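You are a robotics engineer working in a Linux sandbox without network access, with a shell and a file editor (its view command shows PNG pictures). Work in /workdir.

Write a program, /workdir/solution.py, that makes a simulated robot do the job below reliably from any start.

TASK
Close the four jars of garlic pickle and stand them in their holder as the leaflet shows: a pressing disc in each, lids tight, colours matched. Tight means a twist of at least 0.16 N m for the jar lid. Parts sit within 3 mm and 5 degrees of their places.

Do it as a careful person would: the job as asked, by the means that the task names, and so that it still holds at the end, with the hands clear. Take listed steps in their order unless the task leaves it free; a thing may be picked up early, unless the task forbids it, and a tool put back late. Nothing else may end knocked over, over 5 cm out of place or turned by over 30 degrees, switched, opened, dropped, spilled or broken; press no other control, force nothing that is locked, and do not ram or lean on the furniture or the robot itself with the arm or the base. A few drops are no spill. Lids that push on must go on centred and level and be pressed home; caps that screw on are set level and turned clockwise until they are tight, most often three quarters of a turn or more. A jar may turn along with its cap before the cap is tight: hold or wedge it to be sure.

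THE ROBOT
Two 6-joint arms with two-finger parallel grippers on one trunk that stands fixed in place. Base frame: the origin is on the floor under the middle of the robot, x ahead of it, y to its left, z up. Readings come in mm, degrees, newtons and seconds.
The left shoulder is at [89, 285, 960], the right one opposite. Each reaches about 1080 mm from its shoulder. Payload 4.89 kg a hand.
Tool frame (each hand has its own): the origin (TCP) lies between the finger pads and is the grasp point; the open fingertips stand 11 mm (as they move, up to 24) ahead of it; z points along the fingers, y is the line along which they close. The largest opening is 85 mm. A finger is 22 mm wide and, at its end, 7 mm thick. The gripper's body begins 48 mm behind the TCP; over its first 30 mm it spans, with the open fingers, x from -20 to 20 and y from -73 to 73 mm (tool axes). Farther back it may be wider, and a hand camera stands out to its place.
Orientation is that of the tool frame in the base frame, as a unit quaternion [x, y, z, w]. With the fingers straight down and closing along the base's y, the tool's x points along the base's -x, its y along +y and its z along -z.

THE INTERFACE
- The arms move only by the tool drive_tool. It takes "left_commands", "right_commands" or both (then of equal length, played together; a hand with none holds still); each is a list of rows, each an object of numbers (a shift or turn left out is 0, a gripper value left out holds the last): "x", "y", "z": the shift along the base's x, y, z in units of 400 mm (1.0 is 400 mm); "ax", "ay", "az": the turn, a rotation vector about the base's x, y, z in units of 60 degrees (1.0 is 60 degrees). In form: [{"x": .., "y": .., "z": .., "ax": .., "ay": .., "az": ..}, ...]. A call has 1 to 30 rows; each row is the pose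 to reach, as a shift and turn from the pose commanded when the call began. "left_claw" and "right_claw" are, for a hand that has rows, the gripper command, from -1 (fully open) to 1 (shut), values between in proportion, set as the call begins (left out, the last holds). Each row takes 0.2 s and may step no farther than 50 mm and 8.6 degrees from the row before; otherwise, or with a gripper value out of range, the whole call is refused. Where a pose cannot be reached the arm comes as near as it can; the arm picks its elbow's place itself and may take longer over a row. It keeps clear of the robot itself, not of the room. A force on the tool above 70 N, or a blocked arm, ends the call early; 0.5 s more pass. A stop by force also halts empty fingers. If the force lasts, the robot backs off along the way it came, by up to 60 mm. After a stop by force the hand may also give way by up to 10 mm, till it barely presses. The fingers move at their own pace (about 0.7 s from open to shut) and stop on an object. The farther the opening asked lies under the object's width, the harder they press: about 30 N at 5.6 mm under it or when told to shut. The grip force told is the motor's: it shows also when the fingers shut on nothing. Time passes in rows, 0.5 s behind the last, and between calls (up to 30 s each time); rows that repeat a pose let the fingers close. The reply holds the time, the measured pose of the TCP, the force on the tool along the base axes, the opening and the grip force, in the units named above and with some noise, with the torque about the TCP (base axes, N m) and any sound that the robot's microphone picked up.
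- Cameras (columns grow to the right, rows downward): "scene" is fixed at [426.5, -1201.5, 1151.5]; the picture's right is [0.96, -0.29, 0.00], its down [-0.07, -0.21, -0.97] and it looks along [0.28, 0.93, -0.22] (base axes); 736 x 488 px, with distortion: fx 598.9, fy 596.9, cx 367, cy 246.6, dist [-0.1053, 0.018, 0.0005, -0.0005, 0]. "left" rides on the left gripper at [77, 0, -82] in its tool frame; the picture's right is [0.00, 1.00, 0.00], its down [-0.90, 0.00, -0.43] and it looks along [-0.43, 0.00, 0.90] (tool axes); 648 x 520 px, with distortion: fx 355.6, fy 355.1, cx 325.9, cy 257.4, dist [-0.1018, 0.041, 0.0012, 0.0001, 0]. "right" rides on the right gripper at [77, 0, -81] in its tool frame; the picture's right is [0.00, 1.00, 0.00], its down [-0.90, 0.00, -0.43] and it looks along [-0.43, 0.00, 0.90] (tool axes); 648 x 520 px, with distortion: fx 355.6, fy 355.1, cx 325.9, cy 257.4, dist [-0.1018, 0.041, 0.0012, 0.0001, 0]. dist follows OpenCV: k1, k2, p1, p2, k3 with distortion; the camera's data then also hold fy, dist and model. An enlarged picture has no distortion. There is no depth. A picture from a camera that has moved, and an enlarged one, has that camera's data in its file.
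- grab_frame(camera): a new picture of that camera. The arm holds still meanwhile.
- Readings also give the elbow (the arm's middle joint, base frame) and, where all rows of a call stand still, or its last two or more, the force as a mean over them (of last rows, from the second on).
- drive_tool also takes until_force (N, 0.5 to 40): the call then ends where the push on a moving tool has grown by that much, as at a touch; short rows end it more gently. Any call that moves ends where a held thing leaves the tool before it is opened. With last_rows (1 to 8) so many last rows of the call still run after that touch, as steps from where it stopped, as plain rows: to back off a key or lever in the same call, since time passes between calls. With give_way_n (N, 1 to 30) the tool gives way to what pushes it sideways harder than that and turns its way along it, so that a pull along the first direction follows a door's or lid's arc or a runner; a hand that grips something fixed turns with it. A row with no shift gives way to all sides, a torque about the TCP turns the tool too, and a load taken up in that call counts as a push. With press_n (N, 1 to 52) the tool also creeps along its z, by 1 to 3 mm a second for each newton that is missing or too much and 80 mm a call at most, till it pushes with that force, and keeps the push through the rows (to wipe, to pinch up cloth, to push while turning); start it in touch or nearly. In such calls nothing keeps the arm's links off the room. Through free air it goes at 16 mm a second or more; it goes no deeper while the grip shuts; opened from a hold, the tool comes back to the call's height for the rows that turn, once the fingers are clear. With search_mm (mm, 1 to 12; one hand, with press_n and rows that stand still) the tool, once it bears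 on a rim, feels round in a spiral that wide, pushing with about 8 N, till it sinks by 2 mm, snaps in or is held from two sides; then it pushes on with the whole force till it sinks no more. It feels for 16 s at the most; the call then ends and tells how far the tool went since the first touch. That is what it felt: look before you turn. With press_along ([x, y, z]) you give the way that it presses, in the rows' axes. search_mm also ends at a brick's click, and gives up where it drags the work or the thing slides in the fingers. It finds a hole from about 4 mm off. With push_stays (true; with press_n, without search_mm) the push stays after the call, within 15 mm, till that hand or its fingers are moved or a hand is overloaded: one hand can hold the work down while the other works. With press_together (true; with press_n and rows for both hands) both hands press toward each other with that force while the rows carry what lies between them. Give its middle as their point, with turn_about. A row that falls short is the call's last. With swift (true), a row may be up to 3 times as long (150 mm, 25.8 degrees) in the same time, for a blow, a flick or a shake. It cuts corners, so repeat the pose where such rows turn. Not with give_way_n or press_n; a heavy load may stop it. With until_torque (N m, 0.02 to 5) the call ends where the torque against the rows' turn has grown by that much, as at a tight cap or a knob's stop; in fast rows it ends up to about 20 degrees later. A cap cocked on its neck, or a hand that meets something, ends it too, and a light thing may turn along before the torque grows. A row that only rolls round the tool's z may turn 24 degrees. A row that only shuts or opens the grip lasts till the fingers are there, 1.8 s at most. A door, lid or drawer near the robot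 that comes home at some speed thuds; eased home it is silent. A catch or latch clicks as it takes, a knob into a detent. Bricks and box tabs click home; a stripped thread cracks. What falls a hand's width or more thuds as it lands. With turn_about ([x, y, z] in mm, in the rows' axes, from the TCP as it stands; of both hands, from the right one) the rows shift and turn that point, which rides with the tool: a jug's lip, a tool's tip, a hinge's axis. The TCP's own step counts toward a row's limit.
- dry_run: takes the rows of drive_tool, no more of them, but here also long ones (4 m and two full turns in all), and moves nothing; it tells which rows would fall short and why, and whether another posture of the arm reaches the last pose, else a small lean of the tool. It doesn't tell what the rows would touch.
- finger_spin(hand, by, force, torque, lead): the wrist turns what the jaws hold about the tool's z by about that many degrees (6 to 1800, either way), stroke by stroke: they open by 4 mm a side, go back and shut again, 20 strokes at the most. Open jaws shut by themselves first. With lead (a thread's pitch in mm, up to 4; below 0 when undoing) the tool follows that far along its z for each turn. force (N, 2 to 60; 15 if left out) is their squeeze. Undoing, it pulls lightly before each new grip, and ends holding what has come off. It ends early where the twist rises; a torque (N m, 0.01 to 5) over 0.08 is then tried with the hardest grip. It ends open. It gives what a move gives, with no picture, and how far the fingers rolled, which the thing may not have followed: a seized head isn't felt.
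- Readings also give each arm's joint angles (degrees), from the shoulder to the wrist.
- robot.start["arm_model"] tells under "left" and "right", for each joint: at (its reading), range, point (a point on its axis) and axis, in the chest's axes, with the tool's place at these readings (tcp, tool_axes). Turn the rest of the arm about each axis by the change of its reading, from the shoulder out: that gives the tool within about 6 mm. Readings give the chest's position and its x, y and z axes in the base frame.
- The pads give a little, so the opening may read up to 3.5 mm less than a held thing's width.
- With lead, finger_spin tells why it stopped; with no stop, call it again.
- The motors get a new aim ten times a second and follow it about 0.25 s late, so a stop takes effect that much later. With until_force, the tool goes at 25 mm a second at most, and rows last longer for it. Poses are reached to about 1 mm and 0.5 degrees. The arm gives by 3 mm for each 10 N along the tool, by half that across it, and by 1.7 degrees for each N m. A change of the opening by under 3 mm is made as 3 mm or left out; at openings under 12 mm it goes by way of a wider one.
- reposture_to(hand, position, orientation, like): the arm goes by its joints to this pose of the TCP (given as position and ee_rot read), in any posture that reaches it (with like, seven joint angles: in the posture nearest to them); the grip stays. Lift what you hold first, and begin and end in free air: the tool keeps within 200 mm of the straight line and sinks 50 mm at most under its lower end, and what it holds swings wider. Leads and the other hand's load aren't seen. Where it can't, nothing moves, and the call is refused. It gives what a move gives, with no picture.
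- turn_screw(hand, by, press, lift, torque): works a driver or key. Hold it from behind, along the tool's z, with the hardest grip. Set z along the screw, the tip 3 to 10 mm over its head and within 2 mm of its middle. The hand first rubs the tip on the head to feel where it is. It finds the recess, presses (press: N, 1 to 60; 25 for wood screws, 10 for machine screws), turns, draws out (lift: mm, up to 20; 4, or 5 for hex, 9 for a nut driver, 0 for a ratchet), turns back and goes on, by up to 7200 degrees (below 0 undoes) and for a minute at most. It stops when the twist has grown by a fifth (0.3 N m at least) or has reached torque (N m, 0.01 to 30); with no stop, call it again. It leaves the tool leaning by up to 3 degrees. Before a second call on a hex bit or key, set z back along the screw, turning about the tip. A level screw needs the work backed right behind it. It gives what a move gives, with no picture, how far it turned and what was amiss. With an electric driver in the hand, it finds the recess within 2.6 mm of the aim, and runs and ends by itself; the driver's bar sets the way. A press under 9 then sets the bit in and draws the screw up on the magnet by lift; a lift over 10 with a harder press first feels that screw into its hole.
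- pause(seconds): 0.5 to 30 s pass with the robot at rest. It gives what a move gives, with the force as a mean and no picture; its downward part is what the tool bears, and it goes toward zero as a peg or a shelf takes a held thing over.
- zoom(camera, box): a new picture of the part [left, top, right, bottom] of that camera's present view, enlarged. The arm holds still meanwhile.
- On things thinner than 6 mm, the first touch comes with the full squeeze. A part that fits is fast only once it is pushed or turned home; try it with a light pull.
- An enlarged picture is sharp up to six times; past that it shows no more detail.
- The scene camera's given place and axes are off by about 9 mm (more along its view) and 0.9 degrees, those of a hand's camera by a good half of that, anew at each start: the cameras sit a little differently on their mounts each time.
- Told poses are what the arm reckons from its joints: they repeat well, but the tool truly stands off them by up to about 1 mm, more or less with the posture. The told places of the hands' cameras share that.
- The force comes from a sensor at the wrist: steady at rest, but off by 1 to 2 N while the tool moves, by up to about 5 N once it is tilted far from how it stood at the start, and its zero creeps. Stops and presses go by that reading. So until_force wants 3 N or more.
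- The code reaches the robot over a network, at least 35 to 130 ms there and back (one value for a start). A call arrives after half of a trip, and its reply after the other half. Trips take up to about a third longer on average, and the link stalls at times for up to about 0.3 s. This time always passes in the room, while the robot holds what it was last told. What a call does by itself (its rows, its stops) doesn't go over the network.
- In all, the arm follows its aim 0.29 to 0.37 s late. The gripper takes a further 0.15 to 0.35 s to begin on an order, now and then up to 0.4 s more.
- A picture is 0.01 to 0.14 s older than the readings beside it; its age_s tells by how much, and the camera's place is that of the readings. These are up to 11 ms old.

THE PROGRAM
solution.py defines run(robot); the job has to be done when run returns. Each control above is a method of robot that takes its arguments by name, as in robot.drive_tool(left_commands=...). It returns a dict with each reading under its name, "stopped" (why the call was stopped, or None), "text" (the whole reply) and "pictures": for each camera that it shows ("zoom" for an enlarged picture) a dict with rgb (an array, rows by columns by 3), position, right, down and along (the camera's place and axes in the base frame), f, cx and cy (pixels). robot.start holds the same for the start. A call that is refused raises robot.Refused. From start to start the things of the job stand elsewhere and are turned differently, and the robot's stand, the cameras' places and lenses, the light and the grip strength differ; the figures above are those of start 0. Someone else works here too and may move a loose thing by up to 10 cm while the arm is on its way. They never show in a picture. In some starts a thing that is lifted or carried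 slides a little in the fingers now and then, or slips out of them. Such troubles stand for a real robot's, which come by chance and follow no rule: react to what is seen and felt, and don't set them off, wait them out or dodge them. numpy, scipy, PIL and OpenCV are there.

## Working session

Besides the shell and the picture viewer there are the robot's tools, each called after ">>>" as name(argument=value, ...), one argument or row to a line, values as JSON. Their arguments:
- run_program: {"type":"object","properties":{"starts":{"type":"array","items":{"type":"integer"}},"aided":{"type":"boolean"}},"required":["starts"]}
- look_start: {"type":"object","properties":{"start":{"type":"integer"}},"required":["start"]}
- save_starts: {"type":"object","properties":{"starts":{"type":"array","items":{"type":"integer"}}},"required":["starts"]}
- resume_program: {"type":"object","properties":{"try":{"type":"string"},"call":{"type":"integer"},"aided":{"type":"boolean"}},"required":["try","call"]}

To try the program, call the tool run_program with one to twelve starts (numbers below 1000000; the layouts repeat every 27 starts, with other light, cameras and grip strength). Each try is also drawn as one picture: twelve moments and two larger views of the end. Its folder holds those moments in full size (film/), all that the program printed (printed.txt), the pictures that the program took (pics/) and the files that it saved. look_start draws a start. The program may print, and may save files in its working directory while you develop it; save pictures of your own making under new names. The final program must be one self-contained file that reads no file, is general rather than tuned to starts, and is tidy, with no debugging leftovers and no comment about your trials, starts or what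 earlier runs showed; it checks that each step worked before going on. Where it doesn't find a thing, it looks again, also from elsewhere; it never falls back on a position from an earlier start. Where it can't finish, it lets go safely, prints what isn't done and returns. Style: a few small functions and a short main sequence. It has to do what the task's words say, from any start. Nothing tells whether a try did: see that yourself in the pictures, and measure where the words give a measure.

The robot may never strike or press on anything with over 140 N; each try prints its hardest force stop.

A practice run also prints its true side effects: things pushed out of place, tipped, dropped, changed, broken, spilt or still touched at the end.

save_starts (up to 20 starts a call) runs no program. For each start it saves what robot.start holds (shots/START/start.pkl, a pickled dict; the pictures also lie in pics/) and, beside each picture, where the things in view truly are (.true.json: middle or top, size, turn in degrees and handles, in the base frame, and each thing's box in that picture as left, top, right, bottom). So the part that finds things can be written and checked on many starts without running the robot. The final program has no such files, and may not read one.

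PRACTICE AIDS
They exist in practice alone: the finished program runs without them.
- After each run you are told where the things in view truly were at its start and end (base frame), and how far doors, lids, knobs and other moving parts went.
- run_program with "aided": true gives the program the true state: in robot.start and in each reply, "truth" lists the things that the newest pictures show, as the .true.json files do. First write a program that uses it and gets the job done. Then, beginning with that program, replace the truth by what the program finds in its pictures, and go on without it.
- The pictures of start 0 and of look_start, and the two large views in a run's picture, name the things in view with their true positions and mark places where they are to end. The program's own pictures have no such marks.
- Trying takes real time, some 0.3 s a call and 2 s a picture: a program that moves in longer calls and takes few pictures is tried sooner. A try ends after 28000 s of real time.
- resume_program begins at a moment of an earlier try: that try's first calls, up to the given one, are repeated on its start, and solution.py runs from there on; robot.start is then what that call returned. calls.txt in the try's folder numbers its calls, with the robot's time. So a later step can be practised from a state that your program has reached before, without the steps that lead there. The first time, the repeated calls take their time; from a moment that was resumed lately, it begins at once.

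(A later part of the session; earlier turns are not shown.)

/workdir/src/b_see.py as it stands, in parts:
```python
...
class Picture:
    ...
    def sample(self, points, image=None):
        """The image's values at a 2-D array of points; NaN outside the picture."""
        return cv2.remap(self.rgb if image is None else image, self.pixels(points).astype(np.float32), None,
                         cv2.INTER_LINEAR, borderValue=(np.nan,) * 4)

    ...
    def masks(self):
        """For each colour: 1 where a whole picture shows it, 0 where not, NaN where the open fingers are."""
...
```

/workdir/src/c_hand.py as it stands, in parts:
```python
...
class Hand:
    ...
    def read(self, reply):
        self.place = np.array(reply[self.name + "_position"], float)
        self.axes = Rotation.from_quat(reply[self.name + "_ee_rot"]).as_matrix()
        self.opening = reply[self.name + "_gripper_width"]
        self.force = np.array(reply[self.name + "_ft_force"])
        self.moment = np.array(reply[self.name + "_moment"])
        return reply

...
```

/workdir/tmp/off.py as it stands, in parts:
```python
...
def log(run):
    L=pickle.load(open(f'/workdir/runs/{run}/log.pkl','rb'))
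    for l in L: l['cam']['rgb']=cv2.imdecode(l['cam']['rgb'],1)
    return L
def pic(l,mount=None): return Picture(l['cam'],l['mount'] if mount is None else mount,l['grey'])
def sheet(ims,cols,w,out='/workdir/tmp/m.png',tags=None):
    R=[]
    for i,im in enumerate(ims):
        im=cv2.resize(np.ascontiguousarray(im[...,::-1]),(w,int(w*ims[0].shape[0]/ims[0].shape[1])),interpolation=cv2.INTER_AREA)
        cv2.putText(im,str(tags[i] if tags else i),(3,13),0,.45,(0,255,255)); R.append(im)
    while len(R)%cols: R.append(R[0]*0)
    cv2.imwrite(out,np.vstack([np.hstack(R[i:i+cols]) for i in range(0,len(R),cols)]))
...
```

View /workdir/tmp/m.png

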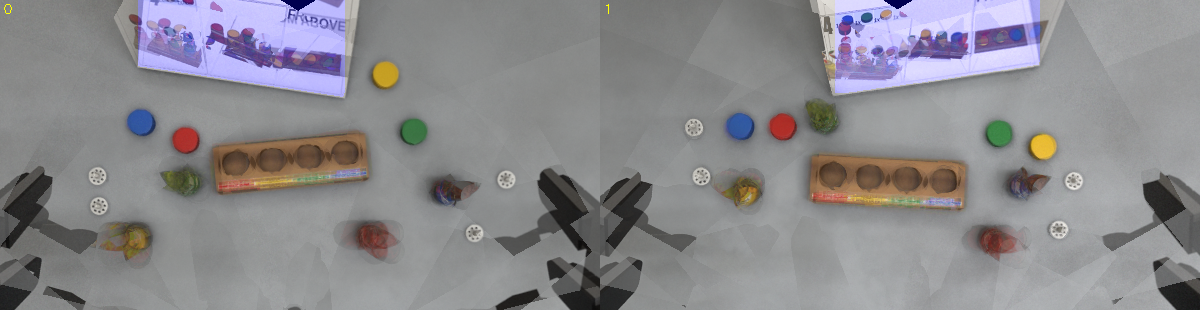

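```bash
cd /workdir; ls; cat build.sh; wc -l src/*; cat src/a_head.py src/b_see.py
```

```text
build.sh
pics
runs
shots
solution.py
src
start0
tmp
#!/bin/bash
cd /workdir
if [ "$1" = final ]; then cat src/[a-y]_*.py | grep -v '# DBG$' > solution.py; else cat src/[a-z]_*.py > solution.py; fi
python3 -m py_compile solution.py && rm -rf __pycache__ && wc -l solution.py
   47 src/a_head.py
  200 src/b_see.py
  150 src/c_hand.py
  289 src/d_job.py
   50 src/z_dbg.py
  736 total
"""Close four pickle jars and stand them in their holder, as the leaflet shows.

Lengths are in mm and angles in degrees, in the base frame. A thing's place is the middle of its underside.
"""
from dataclasses import dataclass
from functools import cached_property

import cv2
import numpy as np
from scipy.optimize import least_squares, linear_sum_assignment
from scipy.spatial.transform import Rotation

UP = np.array([0.0, 0.0, 1.0])
TABLE = 740.0
HOLDER_TOP, WELL_DEPTH, WELL_PITCH = TABLE + 24, 18.0, 72.0
PICKLE_LEVEL = 60.0
COLOURS = ("red", "yellow", "green", "blue")  # in the order of the wells
HUES = {"red": (0, 14), "yellow": (46, 13), "green": (135, 35), "blue": (220, 30), "wood": (25, 12),
        "any": (0, 180)}


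@dataclass(frozen=True)
class Shape:
    height: float
    radius: float
    circles: tuple  # (radius, height) of the edges that a camera sees
    width: float = 0.0  # where the fingers take it
    depth: float = 0.0  # how far the fingertips reach below its top
    opening: float = 0.0  # of the fingers on their way down to it
    release: float = 0.0  # of the fingers when they let go


SHAPES = {
    "well": Shape(WELL_DEPTH, 26.8, ((26.8, WELL_DEPTH),)),
    "jar": Shape(79.0, 26.0, ((19.0, 66.0), (19.2, 79.0), (21.7, 79.0), (26.0, 58.5)), 52.0, 40.0, 68.0, 61.0),
    "disc": Shape(18.0, 17.5, ((17.5, 3.0), (6.0, 18.0)), 12.0, 8.0, 28.0, 16.0),
    "lid": Shape(13.5, 25.0, ((24.7, 13.5), (25.0, 0.0)), 50.0, 11.5, 64.0, 59.0),
}


def heading(angle):
    """The level unit vector at this angle from the base's x."""
    a = np.radians(angle)
    return np.stack([np.cos(a), np.sin(a), 0 * a], -1)


RING = heading(np.arange(0, 360, 5.0))


# ---------------------------------------------------------------- seeing

class Picture:
    """A hand camera's picture. Its colours are scaled so that the table is (1, 1, 1)."""

    def __init__(self, data, mount, grey):
        self.rgb = data["rgb"].astype(np.float32) / np.float32(grey)
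        self.told_place = np.array(data["position"], float)
        self.told_axes = Rotation.from_matrix(np.array([data["right"], data["down"], data["along"]]).T).as_matrix()
        self.focus = np.array([data["f"], data.get("fy", data["f"])])
        self.middle = np.array([data["cx"], data["cy"]])
        self.dist = data.get("dist", np.zeros(5))
        self.correct(mount)

    def correct(self, mount):
        """Apply the shift and turn by which the camera sits off its told place."""
        self.place = self.told_place + self.told_axes @ mount[:3]
        self.axes = self.told_axes @ Rotation.from_rotvec(mount[3:], degrees=True).as_matrix()
        return self

    def pixels(self, points):
        q = (points - self.place) @ self.axes
        x, y = np.clip(np.moveaxis(q[..., :2] / np.maximum(q[..., 2:], 1), -1, 0), -1.5, 1.5)
        k1, k2, p1, p2, _ = self.dist
        r = x * x + y * y
        gain = 1 + k1 * r + k2 * r * r
        return self.middle + self.focus * np.stack([x * gain + 2 * p1 * x * y + p2 * (r + 2 * x * x),
                                                    y * gain + 2 * p2 * x * y + p1 * (r + 2 * y * y)], -1)

    def sample(self, points, image=None):
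        """The image's values at a 2-D array of points; NaN outside the picture."""
        return cv2.remap(self.rgb if image is None else image, self.pixels(points).astype(np.float32), None,
                         cv2.INTER_LINEAR, borderValue=(np.nan,) * 4)

    @cached_property
    def masks(self):
        """For each colour: 1 where a whole picture shows it, 0 where not, NaN where the open fingers are."""
        rgb = cv2.GaussianBlur(self.rgb, (0, 0), 0.7)
        masks = {name: has_colour(rgb, name) for name in HUES}
        light = rgb.mean(-1)
        table = np.where(masks["any"] | (light < 0.6), 1, light)
        relative = light * 100 / cv2.medianBlur(np.clip(table * 100, 1, 255).astype(np.uint8), 91)
        masks["white"] = ~masks["any"] & (relative > 1.16)
        masks["solid"] = masks["any"] | (abs(relative - 0.9) > 0.33)
        masks["light"] = light * ~masks["any"]
        row, column = np.indices(light.shape)
        hidden = (row > self.middle[1] + 55) & (abs(column - self.middle[0]) > 105)
        return {name: np.where(hidden, np.nan, mask).astype(np.float32) for name, mask in masks.items()}


def has_colour(rgb, name):
    hue, saturation, value = np.moveaxis(cv2.cvtColor(np.nan_to_num(rgb), cv2.COLOR_RGB2HSV), -1, 0)
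    middle, spread = HUES[name]
    return (saturation > 0.22) & (value > 0.12) & (abs((hue - middle + 180) % 360 - 180) <= spread)


def edge_strength(picture, places, circles, gap):
    """How strongly the picture shows those circles round each of the places."""
    total = 0.0
    for radius, height in circles:
        inner, outer = (picture.sample(places[:, None] + height * UP + RING * (radius + d)) for d in (-gap, gap))
        step = np.nan_to_num(np.linalg.norm(outer - inner, axis=-1))
        total += (step / (step + 0.15)).mean(1)
    return total / len(circles)


def fit(picture, circles, place, span=12.0, rise=0.0):
    """The place, up to span aside and rise up or down, where the circles match best, and how well they do."""
    for step, gap in ((1.0, 1.0), (0.3, 0.5), (0.1, 0.4)):
        across, upward = (np.arange(-round(s / step), round(s / step) + 1) * step for s in (span, rise))
        places = place + np.stack(np.meshgrid(across, across, upward), -1).reshape(-1, 3)
        strength = edge_strength(picture, places, circles, gap)
        place, span, rise = places[strength.argmax()], 1.5 * step, min(rise, 2 * step)
    return place, float(edge_strength(picture, place[None], circles, 1.0)[0])


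CELL = 2.0
GRID = np.stack(np.meshgrid(np.arange(600, 1220, CELL), np.arange(-560, 640, CELL), [0.0], indexing="ij"), -1)[:, :, 0]


def plan_views(pictures, colour, height):
    """Each picture's mask of that colour, as seen from above on a level plane."""
    return np.array([p.sample(GRID + height * UP, p.masks[colour]) for p in pictures])


def agreed(views):
    """The share of the pictures that show the colour at each cell, among those that see the cell."""
    return np.nansum(views, 0) / np.maximum(np.isfinite(views).sum(0), 1).astype(np.float32)


def roundness(pictures, colour, radius, height):
    """How well the pictures agree on a round patch of that colour at each cell. Glare or a jar may spoil one."""
    r = np.hypot(*np.mgrid[-17:18, -17:18]) * CELL
    inside, outside = r < radius - 2, (r > radius + 2) & (r < radius + 8)
    kernel = inside / inside.sum() - 0.7 * outside / outside.sum()
    views = plan_views(pictures, colour, TABLE + height)
    seen = np.array([cv2.erode(np.isfinite(view).astype(np.uint8), inside.astype(np.uint8)) for view in views]) > 0
    scores = np.array([cv2.filter2D(np.nan_to_num(view), -1, kernel) for view in views])
    count = seen.sum(0)
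    worst = np.where(seen, scores, 1).min(0) * (count > 2)
    return ((scores * seen).sum(0) - worst) / np.maximum(count - (count > 2), 2)


def wells_of(holder):
    """The places of the wells' floors for a holder (x, y of the middle of its row of wells, turn)."""
    return np.array([holder[0], holder[1], HOLDER_TOP - WELL_DEPTH]) + np.outer(
        np.arange(-1.5, 2) * WELL_PITCH, heading(holder[2]))


def holder_axes(holder, points):
    """Coordinates along the holder from its red end to its blue, and across it away from its labels."""
    offset = points - [holder[0], holder[1], 0]
    return offset @ heading(holder[2]), offset @ heading(holder[2] + 90)


def find_holder(pictures):
    """Match the wooden block and its strip of coloured labels; None if they are not there."""
    wood, *labels = (agreed(plan_views(pictures, name, HOLDER_TOP)) for name in ("wood",) + COLOURS)
    patch = np.stack([*np.mgrid[-85:86, -85:86] * CELL, np.zeros((171, 171))], -1)

    def match(turn):
        along, across = holder_axes((0, 0, turn), patch)
        block = (abs(along) < 148) & (abs(across - 3) < 33)
        border = (abs(along) < 165) & (abs(across + 8) < 62) & ~((abs(along) < 153) & (abs(across + 8) < 49))
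        score = cv2.filter2D(wood, -1, block / block.sum() - border / border.sum())
        for k, view in enumerate(labels):
            label = (abs(along - (k - 1.5) * WELL_PITCH) < 26) & (abs(across + 41) < 6)
            score += cv2.filter2D(view, -1, label / label.sum() / 4)
        return score.max(), (*GRID.reshape(-1, 3)[score.argmax(), :2], turn)

    turn = max(map(match, range(-180, 180, 8)))[1][2]
    score, holder = max(map(match, range(turn - 6, turn + 7, 2)))
    return np.array(holder) if score > 0.9 else None


def fit_mount(pictures, holder):
    """Find how a camera sits on its mount from the wells in pictures taken with different rolls of the hand."""
    guess = np.r_[np.zeros(6), holder]
    for span in (22, 8, 3):
        seen = []
        for picture in pictures:
            for k, well in enumerate(wells_of(guess[6:])):
                place, strength = fit(picture.correct(guess[:6]), SHAPES["well"].circles, well, span)
                if strength > 0.3:
                    seen.append((picture, k, picture.pixels(place + WELL_DEPTH * UP)))
        if len(seen) < 8:
            return None

        def misses(x):
            rims = wells_of(x[6:]) + WELL_DEPTH * UP
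            return np.concatenate([p.correct(x[:6]).pixels(rims[k]) - pixel for p, k, pixel in seen])

        guess = least_squares(misses, guess, loss="soft_l1", f_scale=0.3).x
    return (guess[:6], guess[6:]) if np.median(abs(misses(guess))) < 0.5 else None


def label_votes(pictures, jar):
    """How much of each colour the pictures show on the stripes of a jar's label."""
    votes = np.zeros(len(COLOURS))
    for picture in pictures:
        facing = RING[RING @ (picture.place - jar) > 90]
        if len(facing):
            rgb = picture.sample(jar + facing * SHAPES["jar"].radius + np.outer([15, 18, 37, 40], UP)[:, None])
            votes += [has_colour(rgb, name).sum() for name in COLOURS]
    return votes / max(votes.sum(), 1)


def find_leaflet(pictures):
    """The cells behind the leaflet's foot, which is a long step up in brightness."""
    light = agreed(plan_views(pictures, "light", TABLE + 2))
    before = np.roll(light, 6, 0)
    foot = (light > 1.15) & (light > 1.2 * before) & (before > 0.55)
    _, patches, sizes, _ = cv2.connectedComponentsWithStats(foot.astype(np.uint8))
    wide = np.flatnonzero(sizes[1:, cv2.CC_STAT_WIDTH] * CELL > 70) + 1
    return np.maximum.accumulate(np.isin(patches, wide), 0)


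def find_loose(pictures, holder, leaflet):
    """The jars, lids and discs on the table, as (kind, colour, place)."""
    along, across = holder_axes(holder, GRID)
    free = ((abs(along) > 160) | (abs(across + 8) > 56)) & ~leaflet
    kinds = [("jar", "solid", 24, 60), ("disc", "white", 17.5, 3)] + [("lid", name, 25, 12) for name in COLOURS]
    scores = np.array([roundness(pictures, *kind[1:]) for kind in kinds]) * free
    found = []
    while scores.max() > 0.5:
        k, *cell = np.unravel_index(scores.argmax(), scores.shape)
        found.append([*kinds[k][:2], GRID[tuple(cell)] + TABLE * UP])
        found[-1].append(round(float(scores.max()), 2))  # DBG
        distance = np.linalg.norm(GRID - GRID[tuple(cell)], axis=-1)
        scores *= [distance > kinds[k][2] + kind[2] - 2 for kind in kinds]
        if sum(thing[:2] == found[-1][:2] for thing in found) == (1 if kinds[k][0] == "lid" else 4):
            scores[k] = 0
    jars = [thing for thing in found if thing[0] == "jar"]
    votes = np.reshape([label_votes(pictures, jar[2]) for jar in jars], (-1, len(COLOURS)))
    for j, k in zip(*linear_sum_assignment(-votes)):
        jars[j][1] = COLOURS[k]
        jars[j].append(round(votes[j, k], 2))  # DBG
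    return found
```

```bash
cd /workdir; cat src/c_hand.py src/z_dbg.py
```

```text
# ---------------------------------------------------------------- moving

class Setback(Exception):
    """A step did not go as it should."""


def orientation(angles):
    """The tool's axes with the fingers leaning toward an azimuth by a tilt, and rolled about themselves.

    At roll 0 the camera is under the leaning hand, at 180 over it; the fingers close level in both.
    """
    azimuth, tilt, roll = angles
    return Rotation.from_euler("ZYZ", [azimuth, -tilt, roll], degrees=True).as_matrix() @ np.diag([-1.0, 1.0, -1.0])


def fingertip(opening):
    """How far the fingertips stand ahead of the TCP."""
    return 11 + 0.93 * (np.sqrt(57.15 ** 2 - (opening / 2 - 4.9) ** 2) - 43)


def grasp_point(shape, place, angles):
    """The TCP that puts the pads of a leaning hand across the middle of a thing."""
    tilt, tip = np.radians(angles[1]), fingertip(shape.width)
    corner = place + (shape.height - shape.depth) * UP - 2.8 / np.tan(tilt) * heading(angles[0])
    return corner + (tip * np.cos(tilt) + 11 * np.sin(tilt)) * UP - (
        tip * np.sin(tilt) - 11 * np.cos(tilt)) * heading(angles[0])


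def hand_spheres(opening):
    """Spheres (x, y, z, radius) in the tool frame that cover the fingers, the gripper and its camera."""
    half, tip = opening / 2, fingertip(opening)
    links = [((half + 4, tip - 4), (half + 6, tip - 30), 7, 4.5), ((half + 8, tip - 30), (half + 26, tip - 51), 7, 7),
             ((half + 26, tip - 51), (62, -76), 7, 7), ((half + 8, tip - 45), (13, -77), 13, 7),
             ((14, -85), (14, -100), 0, 30), ((0, -125), (0, -242), 0, 42)]
    spheres = [(x, side * y, z, radius) for start, end, wide, radius in links for y, z in np.linspace(start, end, 5)
               for x in {-wide, wide} for side in (-1, 1)]
    return np.array(spheres + [(82, 0, -105, 22)] + [(-42, y, z, 16) for y in (-13, 13) for z in (-100, -120)])


class Hand:
    CAMERA = np.array([77.0, 0.0, -81.5])

    def __init__(self, robot, name):
        self.robot, self.name, self.side = robot, name, 1 if name == "left" else -1
        self.shoulder = np.array(robot.start["arm_model"][name]["point"][0]) + robot.start["chest position"]
        self.read(robot.start)
        self.angles = np.array([0.0, 0.0, np.degrees(np.arctan2(-self.axes[0, 1], self.axes[1, 1]))])
        self.mount, self.grey = np.zeros(6), None
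        self.view = None  # the camera's place and axes in the tool frame, with its lens

    def read(self, reply):
        self.place = np.array(reply[self.name + "_position"], float)
        self.axes = Rotation.from_quat(reply[self.name + "_ee_rot"]).as_matrix()
        self.opening = reply[self.name + "_gripper_width"]
        self.force = np.array(reply[self.name + "_ft_force"])
        self.moment = np.array(reply[self.name + "_moment"])
        return reply

    def own(self, azimuth, tilt, roll=180):
        """Angles given for the left hand, mirrored for the right."""
        return np.array([self.side * azimuth, tilt, self.side * roll], float)

    def follow(self, path, opening=None, **options):
        """Drive through poses (place, angles). Tells why it stopped early, if it did."""
        if opening is not None:
            options[self.name + "_claw"] = 1 - 2 * opening / 85
        for first in range(0, len(path), 20):
            part, rows = path[first:first + 20], []
            for place, angles in part:
                turn = Rotation.from_matrix(orientation(angles) @ self.axes.T).as_rotvec(degrees=True)
                rows.append(dict(zip(("x", "y", "z", "ax", "ay", "az"), [*(place - self.place) / 400, *turn / 60])))
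            reply = self.read(self.robot.drive_tool(**{self.name + "_commands": rows}, **options))
            dbg_reply(self, reply, part[-1])  # DBG
            self.angles = min([self.angles] + [angles for _, angles in part],
                              key=lambda angles: np.linalg.norm(orientation(angles) - self.axes))
            if reply["stopped"]:
                return reply["stopped"]
        self.angles = path[-1][1]
        return None

    def move(self, place, angles=None, step=40.0, **options):
        """Go along a straight line. Tells why it stopped early, if it did."""
        angles = self.angles if angles is None else angles
        count = int(max(np.linalg.norm(place - self.place) / step, abs(angles - self.angles).sum() / 7.5)) + 1
        path = list(zip(np.linspace(self.place, place, count + 1), np.linspace(self.angles, angles, count + 1)))
        return self.follow(path[1:] + path[-1:], **options)

    def go(self, place, angles=None, **options):
        """Move through free air."""
        stopped = self.move(np.array(place, float), angles, **options)
        if stopped or np.linalg.norm(self.place - place) > 6:
            raise Setback(f"the {self.name} hand did not get there: {stopped}")

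    def grip(self, opening):
        self.follow([(self.place, self.angles)], opening)

    def rise(self, height):
        if self.place[2] < height - 1:
            self.move(np.r_[self.place[:2], height])

    def picture(self, around=None, radius=0.0):
        """A whole picture, or an enlarged one of what lies within the radius of some points."""
        if around is None:
            data = self.robot.grab_frame(camera=self.name)["pictures"][self.name]
            if self.grey is None:
                self.grey = np.median(data["rgb"][:300].reshape(-1, 3), 0)
            self.view = Picture(data, self.mount, self.grey), self.place, self.axes
            dbg_pic(self, data)  # DBG
            return Picture(data, self.mount, self.grey)
        last, place, axes = self.view
        points = (np.reshape(around, (-1, 1, 3)) + RING * radius).reshape(-1, 3)
        pixels = last.pixels((points - self.place) @ self.axes @ axes.T + place)
        size = np.array(last.rgb.shape[1::-1])
        half = np.clip((np.ptp(pixels, axis=0) / size).max(), 0.2, 1) * size / 2
        middle = np.clip((pixels.min(0) + pixels.max(0)) / 2, half, size - half)
        box = np.r_[middle - half, middle + half].round().astype(int).tolist()
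        data = self.robot.zoom(camera=self.name, box=box)["pictures"]["zoom"]
        dbg_pic(self, data)  # DBG
        return Picture(data, self.mount, self.grey)

    def wrist(self, place, angles):
        """Spheres round the wrist's first joint at this pose, or None if the arm cannot take it."""
        axes = orientation(angles)
        centre = place - 242 * axes[:, 2] - self.shoulder
        bearing = np.degrees(np.arctan2(centre[1], centre[0]) + self.side * np.arcsin(134 / np.hypot(*centre[:2])))
        across = heading(bearing + 90)
        link = np.cross(axes[:, 2], across)
        link /= np.linalg.norm(link)
        joint = centre - 100 * link
        roll = np.degrees(np.arctan2(axes[:, 0] @ across, axes[:, 0] @ link))
        if np.hypot(joint @ heading(bearing), joint[2]) > 808 or self.side * roll > -11:
            return None
        return np.c_[self.shoulder + joint + np.outer([0, 50, 100, 145], self.side * across), np.full(4, 55)]

    def crowding(self, shape, place, angles, obstacles):
        """How near the hand comes to groups of columns (x, y, radius, top) at a grasp: 0 is free, inf out of reach."""
        tcp = grasp_point(shape, place, angles)
        wrist = self.wrist(tcp, angles)
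        if wrist is None or self.wrist(np.r_[tcp[:2], TRAVEL], angles) is None:
            return np.inf
        spheres = hand_spheres(shape.opening)
        spheres = np.r_[np.c_[tcp + spheres[:, :3] @ orientation(angles).T, spheres[:, 3]], wrist][:, None]
        cost = 0.0
        for columns in obstacles:
            aside = np.linalg.norm(spheres[..., :2] - columns[:, :2], axis=-1) - columns[:, 2]
            gaps = np.hypot(np.maximum(aside, 0), np.maximum(spheres[..., 2] - columns[:, 3], 0)) - spheres[..., 3]
            cost += (10 - gaps.min(initial=10)) ** 2
        return cost


import pickle, time
np.set_printoptions(precision=1, suppress=True, linewidth=200)
OUT = open("out.txt", "w"); LOG = []; STATE = {"clock": 0, "truth": None, "calls": 0}
def dbg(*a): print(f"{STATE['clock']:.0f}", *a, file=OUT, flush=True)
class Spy:
    def __init__(s, robot): s._r = robot; s.start = robot.start; s.Refused = robot.Refused
    def __getattr__(s, n):
        def call(**k):
            r = getattr(s._r, n)(**k); STATE["calls"] += 1
            if "clock" in r: STATE["clock"] = r["clock"]
            if n in ("grab_frame", "zoom"): STATE["truth"] = r.get("truth")
            return r
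        return call
def dbg_reply(hand, r, goal):
    extra = {k: v for k, v in r.items() if not k.startswith(("left", "right", "chest", "text", "truth", "pictures", "clock", "stopped"))}
    st = r["stopped"]
    if st and ("as much as was asked" in st or "amount asked" in st) and "(hand" not in st: st = None
    off = np.linalg.norm(hand.place - goal[0])
    if extra or st or (off > 4 and not r["stopped"]): dbg("  !", hand.name, f"call {STATE['calls']} off {off:.1f}", st or "", extra or "")
def dbg_pic(hand, data):
    d = dict(data); d["rgb"] = cv2.imencode(".png", data["rgb"])[1]
    LOG.append(dict(hand=hand.name, cam=d, mount=hand.mount, grey=hand.grey, place=hand.place, axes=hand.axes, angles=hand.angles, opening=hand.opening, truth=STATE["truth"], call=STATE["calls"]))
def nearest(kind, place):
    T = [t for t in STATE["truth"] or [] if t["name"].endswith(kind)]
    return min(T, key=lambda t: np.hypot(*(np.array(t["centre"][:2]) - place[:2]))) if T else None
def versus(kind, place):
    t = nearest(kind, place)
    return "" if t is None else f"err {place - [*t['centre'][:2], t['foot_top_z'][0]]} tilt {t['tilt']}"
def dbg_fit(tag, thing, place, strength):
    LOG[-1].update(tag=tag, kind=thing.kind, colour=thing.colour, guess=thing.place, found=place)
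    dbg(f"{tag}#{len(LOG)-1} c{STATE['calls']}", thing, place, "moved", (place - thing.place)[:2], f"s {strength:.2f}", versus(thing.kind, place))
def dbg_held(hand, thing, held):
    guess = hand.place + hand.axes @ held
    p = hand.picture(guess + np.outer([0, thing.shape.height], UP), thing.shape.radius + 8)
    place, s = fit(p, thing.shape.circles, guess, 4, 4)
    LOG[-1].update(tag="held", kind=thing.kind, colour=thing.colour, guess=guess, found=place)
    dbg(f"held#{len(LOG)-1}", place - guess, f"s {s:.2f} w {hand.opening} fz {hand.force[2]}", "guess", versus(thing.kind, guess))
def dbg_survey(job):
    dbg(f"survey#{len(LOG)-1}", [(t.kind, t.colour, int(t.place[0]), int(t.place[1])) for t in job.loose])
def dbg_truth(job, place):
    T = job.robot.grab_frame(camera="scene").get("truth") or []
    dbg("truth", [(t["name"].split()[-1], *[int(x) for x in t["centre"]], int(t["yaw"]), t["tilt"]) for t in T if place is None or np.hypot(*(np.array(t["centre"][:2]) - place[:2])) < 20])
_run = run
def run(robot):
    t = time.time()
    try: _run(Spy(robot))
    finally:
        dbg("end; calls", STATE["calls"], "real", round(time.time() - t)); pickle.dump(LOG, open("log.pkl", "wb"))
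```

```bash
cd /workdir; cat src/d_job.py; cat tmp/off.py tmp/t2.py
```

```text
# ---------------------------------------------------------------- the job

TRAVEL = TABLE + 165  # height of the TCP at which whatever it holds clears the jars
STAND_OFF = 70.0  # how far short of a thing the hand stays to see it
TILTS = (25, 32, 40, 47, 54)
AZIMUTHS = np.arange(10, -111, -8.0)  # for the left hand
THREAD_PITCH, SNUG = 4.0, 0.45
BENCH = np.array([670.0, 30.0, TABLE])  # where both hands have room round one jar


@dataclass(eq=False)
class Thing:
    kind: str
    colour: str
    place: np.ndarray

    @property
    def shape(self):
        return SHAPES[self.kind]

    def __str__(self):
        return f"{self.colour} {self.kind}"


class Job:
    def __init__(self, robot):
        self.robot = robot
        self.hands = self.left, self.right = Hand(robot, "left"), Hand(robot, "right")
        self.holder = self.leaflet = None
        self.loose = []  # things on the table
        self.placed = {}  # (kind, colour of its jar): thing

    def park(self, hand):
        if np.linalg.norm(hand.place[:2] - [560, hand.side * 430]) > 10:
            hand.rise(TRAVEL)
            hand.go([560, hand.side * 430, TABLE + 270], hand.own(-30, 20, abs(hand.angles[2])), opening=85)

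    def use(self, hand):
        """Get the other hand out of this one's way."""
        self.park(self.right if hand is self.left else self.left)
        hand.rise(TRAVEL)

    def calibrate(self, hand):
        """Find the holder, and from its wells how this hand's camera sits."""
        self.use(hand)
        for x, y in ((720, 100), (680, 0), (760, 200)):
            hand.go([x, 45 + hand.side * y, TABLE + 310], hand.own(0, 15, 0), opening=85)
            holder = find_holder([hand.picture()])
            if holder is None:
                continue
            pictures = []
            for angles in (hand.own(-15, 15, -70), hand.own(-15, 20, 80), hand.own(-45, 25)):
                sight = hand.CAMERA + 250 * np.array([-0.27, 0, 0.96])
                hand.go([holder[0], holder[1] + hand.side * 35, HOLDER_TOP] - orientation(angles) @ sight, angles)
                pictures.append(hand.picture())
            found = fit_mount(pictures, holder)
            if found:
                hand.mount, self.holder = found
                dbg("mount", hand.name, *found)  # DBG
                return
        raise Setback("the holder is not to be seen")

    def scan(self, hand, shift=0):
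        self.use(hand)
        pictures = []
        for x, y, azimuth in ((690, 90, -40), (850, 90, -30), (880, 330, -15), (690, 350, -20)):
            hand.go([x - shift / 2, 45 + hand.side * (y + shift), TABLE + 310], hand.own(azimuth, 25), opening=85)
            pictures.append(hand.picture())
        return pictures

    def survey(self, shift=0):
        """Look over the whole table with both hands."""
        pictures = []
        for hand in self.hands:
            if not hand.mount.any():
                self.calibrate(hand)
            pictures += self.scan(hand, shift)
        self.leaflet = find_leaflet(pictures)
        self.loose = [Thing(*found) for found in find_loose(pictures, self.holder, self.leaflet)]
        dbg_survey(self)  # DBG

    def obstacles(self, *exempt):
        """Everything on the table as groups of upright columns (x, y, radius, top)."""
        groups = [np.array([[*t.place[:2], t.shape.radius, t.place[2] + t.shape.height]])
                  for t in self.loose + list(self.placed.values())
                  if all(np.linalg.norm(t.place[:2] - place[:2]) > 15 for place in exempt)]
        along, across = holder_axes(self.holder, GRID)
        block = ((abs(along) < 150) & (abs(across + 8) < 46)) * (HOLDER_TOP - TABLE)
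        for heights in (block, np.minimum(np.cumsum(self.leaflet, 0) * CELL * 1.4, 270)):
            cells, tops = GRID[::4, ::4], heights[::4, ::4]
            groups.append(np.c_[cells[tops > 0][:, :2], np.full((tops > 0).sum(), 4), TABLE + tops[tops > 0]])
        return groups

    def plan(self, shape, *places):
        """The hand, and its angles at each place, that carry a thing upright with the most room."""
        best = (np.inf,)
        for tilt in TILTS:
            for hand in self.hands:
                cost, poses = 1.5 * (tilt - TILTS[0]) - 0.01 * hand.side * sum(p[1] - 45 for p in places), []
                for place in places:
                    if cost >= best[0]:
                        break
                    obstacles = self.obstacles(place)
                    costs = [hand.crowding(shape, place, hand.own(azimuth, tilt), obstacles) + 0.02 * abs(azimuth + 45)
                             for azimuth in AZIMUTHS]
                    cost += min(costs)
                    poses.append(hand.own(AZIMUTHS[np.argmin(costs)], tilt))
                if cost < best[0]:
                    best = (cost, hand, *poses)
        if best[0] == np.inf:
            raise Setback("it is out of reach")
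        dbg("plan", round(best[0], 1), best[1].name, *best[2:])  # DBG
        return best[1:]

    def look(self, hand, thing, angles, **options):
        """Hover short of a thing and measure its place anew."""
        hand.go(np.r_[thing.place[:2], TRAVEL] - STAND_OFF * heading(angles[0]), angles, **options)
        picture = hand.picture(thing.place + np.outer([0, thing.shape.height], UP), thing.shape.radius + 16)
        place, strength = fit(picture, thing.shape.circles, thing.place)
        dbg_fit("look", thing, place, strength)  # DBG
        if strength < 0.25:
            raise Setback(f"the {thing} is not where it was")
        thing.place = place

    def take(self, hand, thing, angles):
        """Close the fingers on a thing where it stands."""
        shape = thing.shape
        self.look(hand, thing, angles, opening=shape.opening)
        tcp = grasp_point(shape, thing.place, angles)
        hand.go(np.r_[tcp[:2], TRAVEL])
        hand.go(tcp + (shape.depth + 6) * UP)
        hand.move(tcp, step=4, until_force=4)
        if hand.place[2] > tcp[2] + 3:
            raise Setback(f"the fingers met something over the {thing}")
        hand.grip(0)
        self.check_grip(hand, thing)

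    @staticmethod
    def check_grip(hand, thing):
        if abs(hand.opening - thing.shape.width + 0.5) > 3:
            raise Setback(f"the {thing} is not between the fingers")

    def carry(self, thing, seat, rise, entry, load=0.0):
        """Pick a thing up and lower it to a rise over a seat's place; over the last entry mm it has to fit."""
        hand, at_thing, at_seat = self.plan(thing.shape, thing.place, seat.place + rise * UP)
        self.use(hand)
        self.take(hand, thing, at_thing)
        held = (thing.place - hand.place) @ hand.axes
        hand.go(hand.place + 20 * UP, step=8)
        hand.go(np.r_[hand.place[:2], TRAVEL + load], step=25)
        self.check_grip(hand, thing)
        dbg_held(hand, thing, held)  # DBG
        if seat.kind in SHAPES:
            self.look(hand, seat, at_seat)
        tcp = seat.place + rise * UP - orientation(at_seat) @ held
        hand.go(np.r_[tcp[:2], TRAVEL], at_seat)
        self.check_grip(hand, thing)
        dbg_held(hand, thing, held)  # DBG
        hand.go(tcp + (entry + 6) * UP, step=25)
        hand.move(tcp - 3 * UP, step=2, until_force=4)
        dbg("down", thing, hand.place - tcp, hand.force)  # DBG
        if hand.place[2] > tcp[2] + 2.5:
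            hand.follow([(hand.place, hand.angles)] * 3, press_n=8, press_along=[0, 0, -1], search_mm=5)
            hand.move(tcp - 3 * UP + (hand.place - tcp) * [1, 1, 0], step=2, until_force=4)
            dbg("searched", thing, hand.place - tcp, hand.force)  # DBG
        hand.grip(thing.shape.release)
        thing.place = seat.place + rise * UP
        hand.move(hand.place + (thing.shape.depth + 6) * UP, step=10)
        hand.rise(TRAVEL)
        self.look(hand, thing, at_seat, opening=thing.shape.opening)
        return hand

    def fetch(self, kind, colour):
        """The loose thing of that kind for the jar of that colour."""
        things = [t for t in self.loose if t.kind == kind and t.colour in (colour, "white")]
        if not things:
            raise Setback(f"no {kind} for it is to be seen")
        return max(things, key=lambda t: t.place[1])

    def well(self, colour):
        return Thing("well", colour, wells_of(self.holder)[COLOURS.index(colour)])

    def settle(self, thing, colour):
        self.loose.remove(thing)
        self.placed[thing.kind, colour] = thing

    def stand_jar(self, colour):
        jar = self.fetch("jar", colour)
        self.carry(jar, self.well(colour), 0.0, WELL_DEPTH)
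        self.settle(jar, colour)

    def add_disc(self, colour):
        disc = self.fetch("disc", colour)
        self.carry(disc, self.placed["jar", colour], PICKLE_LEVEL, 19.0)
        self.settle(disc, colour)

    def add_lid(self, colour):
        lid = self.fetch("lid", colour)
        self.carry(lid, self.placed["jar", colour], 72.7, 7.0)
        self.settle(lid, colour)

    def stroke(self, hand, lid, first, last, step, **options):
        """Grip a lid and turn it clockwise from one azimuth to another, bearing lightly on it."""
        self.orbit(hand, lid, first, 7.5, 0.0)
        hand.grip(0)
        self.check_grip(hand, lid)
        stopped = self.orbit(hand, lid, last, step, 1.0 + THREAD_PITCH * (first - last) / 360, **options)
        lid.place = lid.place - THREAD_PITCH * (first - hand.angles[0]) / 360 * UP
        return stopped

    @staticmethod
    def orbit(hand, lid, azimuth, step, sink, **options):
        count = int(abs(azimuth - hand.angles[0]) / step) + 1
        path = [(grasp_point(lid.shape, lid.place - min(1, 2 * share) * sink * UP, angles), angles)
                for share in np.linspace(0, 1, count + 1)[1:]
                for angles in [hand.angles + [share * (azimuth - hand.angles[0]), 0, 0]]]
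        return hand.follow(path + path[-1:], **options)

    def run_down(self, colour):
        """Screw a lid on by one turn while its jar stands in the holder."""
        lid = self.placed["lid", colour]
        spans = [[angles[0] for angles in (hand.own(azimuth, TILTS[0]) for azimuth in AZIMUTHS)
                  if hand.crowding(lid.shape, lid.place, angles, []) == 0] for hand in self.hands]
        hand, span = max(zip(self.hands, spans), key=lambda pair: len(pair[1]))
        first, last = max(span), min(span)
        dbg("run_down", hand.name, first, last)  # DBG
        self.use(hand)
        self.take(hand, lid, np.array([first, TILTS[0], hand.side * 180.0]))
        for _ in range(int(np.ceil(300 / (first - last)))):
            self.stroke(hand, lid, first, max(last, first - 300 / np.ceil(300 / (first - last))), 7.0)
            dbg("stroke", hand.place, hand.force, hand.moment)  # DBG
            hand.grip(lid.shape.release)
        hand.move(hand.place + 20 * UP, step=10)
        dbg_truth(self, lid.place)  # DBG

    def tighten(self, colour):
        """Take a jar out to where the other hand can hold it, turn its lid tight and stand it back."""
        lid = self.placed["lid", colour]
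        rise = lid.place[2] - self.well(colour).place[2]
        self.carry(lid, Thing("bench", "", BENCH), rise, 0.0, 20.0)
        self.use(self.left)
        self.take(self.left, lid, self.left.own(-65, TILTS[0]))
        angles = self.right.own(-80, 50, 0)
        along = orientation(angles)[:, 2]
        tcp = np.r_[lid.place[:2], TABLE + 35] - 8 * along
        self.right.go(tcp - 100 * along + [0, -80, 80], angles, opening=80)
        self.right.go(tcp - 50 * along)
        self.right.move(tcp, step=5, until_force=5)
        self.right.grip(0)
        dbg("hold", self.right.place - tcp, self.right.opening, self.right.force)  # DBG
        for _ in range(8):
            before = self.left.moment
            stopped = self.stroke(self.left, lid, -65, -125, 1.5, until_torque=SNUG)
            dbg("twist", self.left.angles, self.left.moment - before, self.left.force)  # DBG
            self.left.read(self.robot.pause(seconds=0.5))  # DBG
            dbg("twist2", self.left.moment - before, self.left.force)  # DBG
            self.left.grip(lid.shape.release)
            if stopped:
                break
        dbg_truth(self, lid.place)  # DBG
        self.right.grip(80)
        self.right.go(tcp - 50 * along, step=15)
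        self.right.go(tcp - 100 * along + [0, -80, 80])
        self.right.go([560, -430, TABLE + 270], self.right.own(-30, 20))
        self.left.move(self.left.place + 20 * UP, step=10)
        self.carry(lid, self.well(colour), 68.5, WELL_DEPTH, 20.0)


def run(robot):
    job = Job(robot)
    job.survey()
    for step in (job.stand_jar, job.add_disc, job.add_lid, job.run_down, job.tighten):
        for colour in COLOURS:
            for attempt in range(3):
                try:
                    dbg("==", step.__name__, colour)  # DBG
                    step(colour)
                    break
                except Setback as setback:
                    dbg("SETBACK", setback)  # DBG
                    dbg_truth(job, None)  # DBG
                    for hand in job.hands:
                        hand.rise(TRAVEL)
                    job.survey()
            else:
                print("gave up", step.__name__, colour)
                return
import pickle,time,sys,glob
exec(open('/workdir/src/a_head.py').read()+open('/workdir/src/b_see.py').read())
sys.path.insert(0,'/workdir/tmp')
np.set_printoptions(precision=2,suppress=True,linewidth=200)
def log(run):
    L=pickle.load(open(f'/workdir/runs/{run}/log.pkl','rb'))
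    for l in L: l['cam']['rgb']=cv2.imdecode(l['cam']['rgb'],1)
    return L
def pic(l,mount=None): return Picture(l['cam'],l['mount'] if mount is None else mount,l['grey'])
def sheet(ims,cols,w,out='/workdir/tmp/m.png',tags=None):
    R=[]
    for i,im in enumerate(ims):
        im=cv2.resize(np.ascontiguousarray(im[...,::-1]),(w,int(w*ims[0].shape[0]/ims[0].shape[1])),interpolation=cv2.INTER_AREA)
        cv2.putText(im,str(tags[i] if tags else i),(3,13),0,.45,(0,255,255)); R.append(im)
    while len(R)%cols: R.append(R[0]*0)
    cv2.imwrite(out,np.vstack([np.hstack(R[i:i+cols]) for i in range(0,len(R),cols)]))
def draw(l,circles,place,col=(0,255,255),im=None):
    p=pic(l); im=l['cam']['rgb'].copy() if im is None else im
    for r,h in circles:
        for u in p.pixels(place+h*UP+RING[::2]*r): cv2.circle(im,(int(u[0]*16),int(u[1]*16)),12,col,-1,cv2.LINE_AA,4)
    return im
def true(l,kind,near):
    T=[t for t in l['truth'] if t['name'].endswith(kind)]
    t=min(T,key=lambda t:np.hypot(*(np.array(t['centre'][:2])-near[:2]))); return np.array([*t['centre'][:2],t['foot_top_z'][0]])
exec(open('/workdir/tmp/off.py').read())
def check(L,i,holder,verbose=True):
    P=[pic(l) for l in L[i] ] if isinstance(i,slice) else [pic(L[k]) for k in i]
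    T={}
    for l in (L[i] if isinstance(i,slice) else [L[k] for k in i]):
        for t in l['truth'] or []: T[(t['name'],*t['centre'])]=t
    lf=find_leaflet(P); F=find_loose(P,holder,lf); out=[]
    for k,c,p,*s in F:
        e=min([np.hypot(*(p[:2]-t['centre'][:2])) for t in T.values() if t['name'].endswith(k)],default=99)
        out.append(f"{k[0]}{c[0]}:{'/'.join(map(str,s))}"+(f" !!{e:.0f}@{p[:2]}" if e>5 else ''))
    print(len(F),' '.join(out)); return P,lf
if __name__=='__main__':
    B=log('016_start0'); print(fit_mount([pic(B[i]) for i in (9,10,11)],np.array([900,56,-94.])), fit_mount([pic(B[i]) for i in (1,2,3)],np.array([906,44,-94.])))
    A=log('016_start6'); h=np.array([897.8,57.5,-84.5])
    P,lf=check(A,[4,5,6,7,12,13,14,15],h)
    for e in (29,42,50,58): check(A,slice(e-7,e+1),h)
    A=log('016_start22'); h=np.array([861,62,-93])
    P2,lf2=check(A,[4,5,6,7,12,13,14,15],h)
    for e in (28,36,44): check(A,slice(e-7,e+1),h)
    ims=[]
    for P,lf in ((P,lf),(P2,lf2)):
        im=np.nan_to_num(np.nanmedian([p.sample(GRID+745*UP) for p in P],0))*140; im[...,2]+=lf*80
        ims.append(np.clip(im,0,255).astype(np.uint8)[::-1,::-1])
    sheet(ims,2,600)
```

```bash
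cd /workdir; ls runs; cat > tmp/t3.py <<'E'
exec(open('/workdir/tmp/off.py').read())
ims=[]
for run in ('016_start6','016_start22','016_start0'):
    A=log(run); idx=[4,5,6,7,12,13,14,15]
    if len(A)<16: continue
    T={}
    for k in idx:
        for t in A[k]['truth'] or []: T[t['name'],*t['centre']]=t
    D=[t for t in T.values() if t['name'].endswith('disc')]
    for t in D[:2]:
        c=np.array([*t['centre'][:2],743.]); G=c+np.stack([*np.mgrid[-40:41,-40:41]*1.0,np.zeros((81,81))],-1)
        n=0
        for k in idx:
            p=pic(A[k]); im=p.sample(G)
            if np.isnan(im).mean()>0.1 or n>=4: continue
            m=p.sample(G,p.masks['white'])
            ims+= [np.clip(np.nan_to_num(im)*140,0,255).astype(np.uint8), np.repeat((np.nan_to_num(m,nan=.5)*255).astype(np.uint8)[...,None],3,2)]; n+=1
        while len(ims)%8: ims.append(ims[0]*0)
sheet(ims,8,130)
E
python3 tmp/t3.py
```

```text
003_start4
004_start1
005_start1
005_start22
005_start4
005_start6
006_start1
007_start1
008_start1
009_start1
010_start1
011_start1
012_start1
013_start1
014_start1
015_start1
016_start0
016_start22
016_start6
```

View /workdir/tmp/m.png

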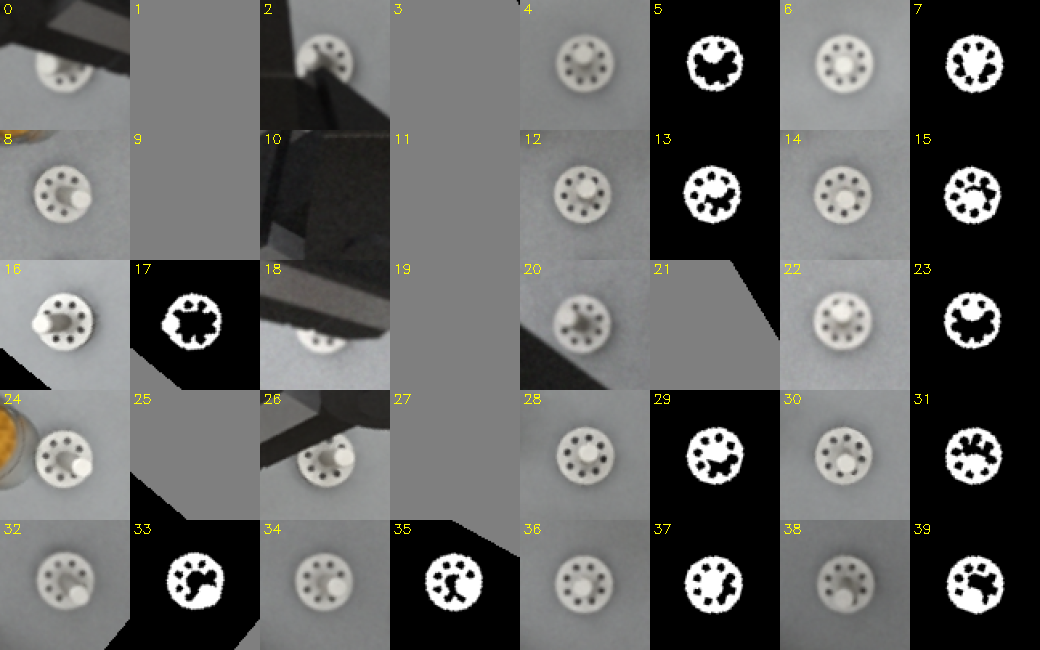

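```bash
cd /workdir; sed -e "s/endswith('disc')/endswith('jar')/; s/743\./800./; s/masks\['white'\]/masks['solid']/; s/np.mgrid\[-40:41,-40:41\]\*1.0/np.mgrid[-40:41,-40:41]*1.4/; s/if np.isnan(im).mean()>0.1 or n>=4: continue/if np.isnan(p.sample(G,p.masks['solid'])[20:60,20:60]).mean()>0.05 or n>=4: continue/" tmp/t3.py > tmp/t4.py; python3 tmp/t4.py
```

```text
(no output)
```

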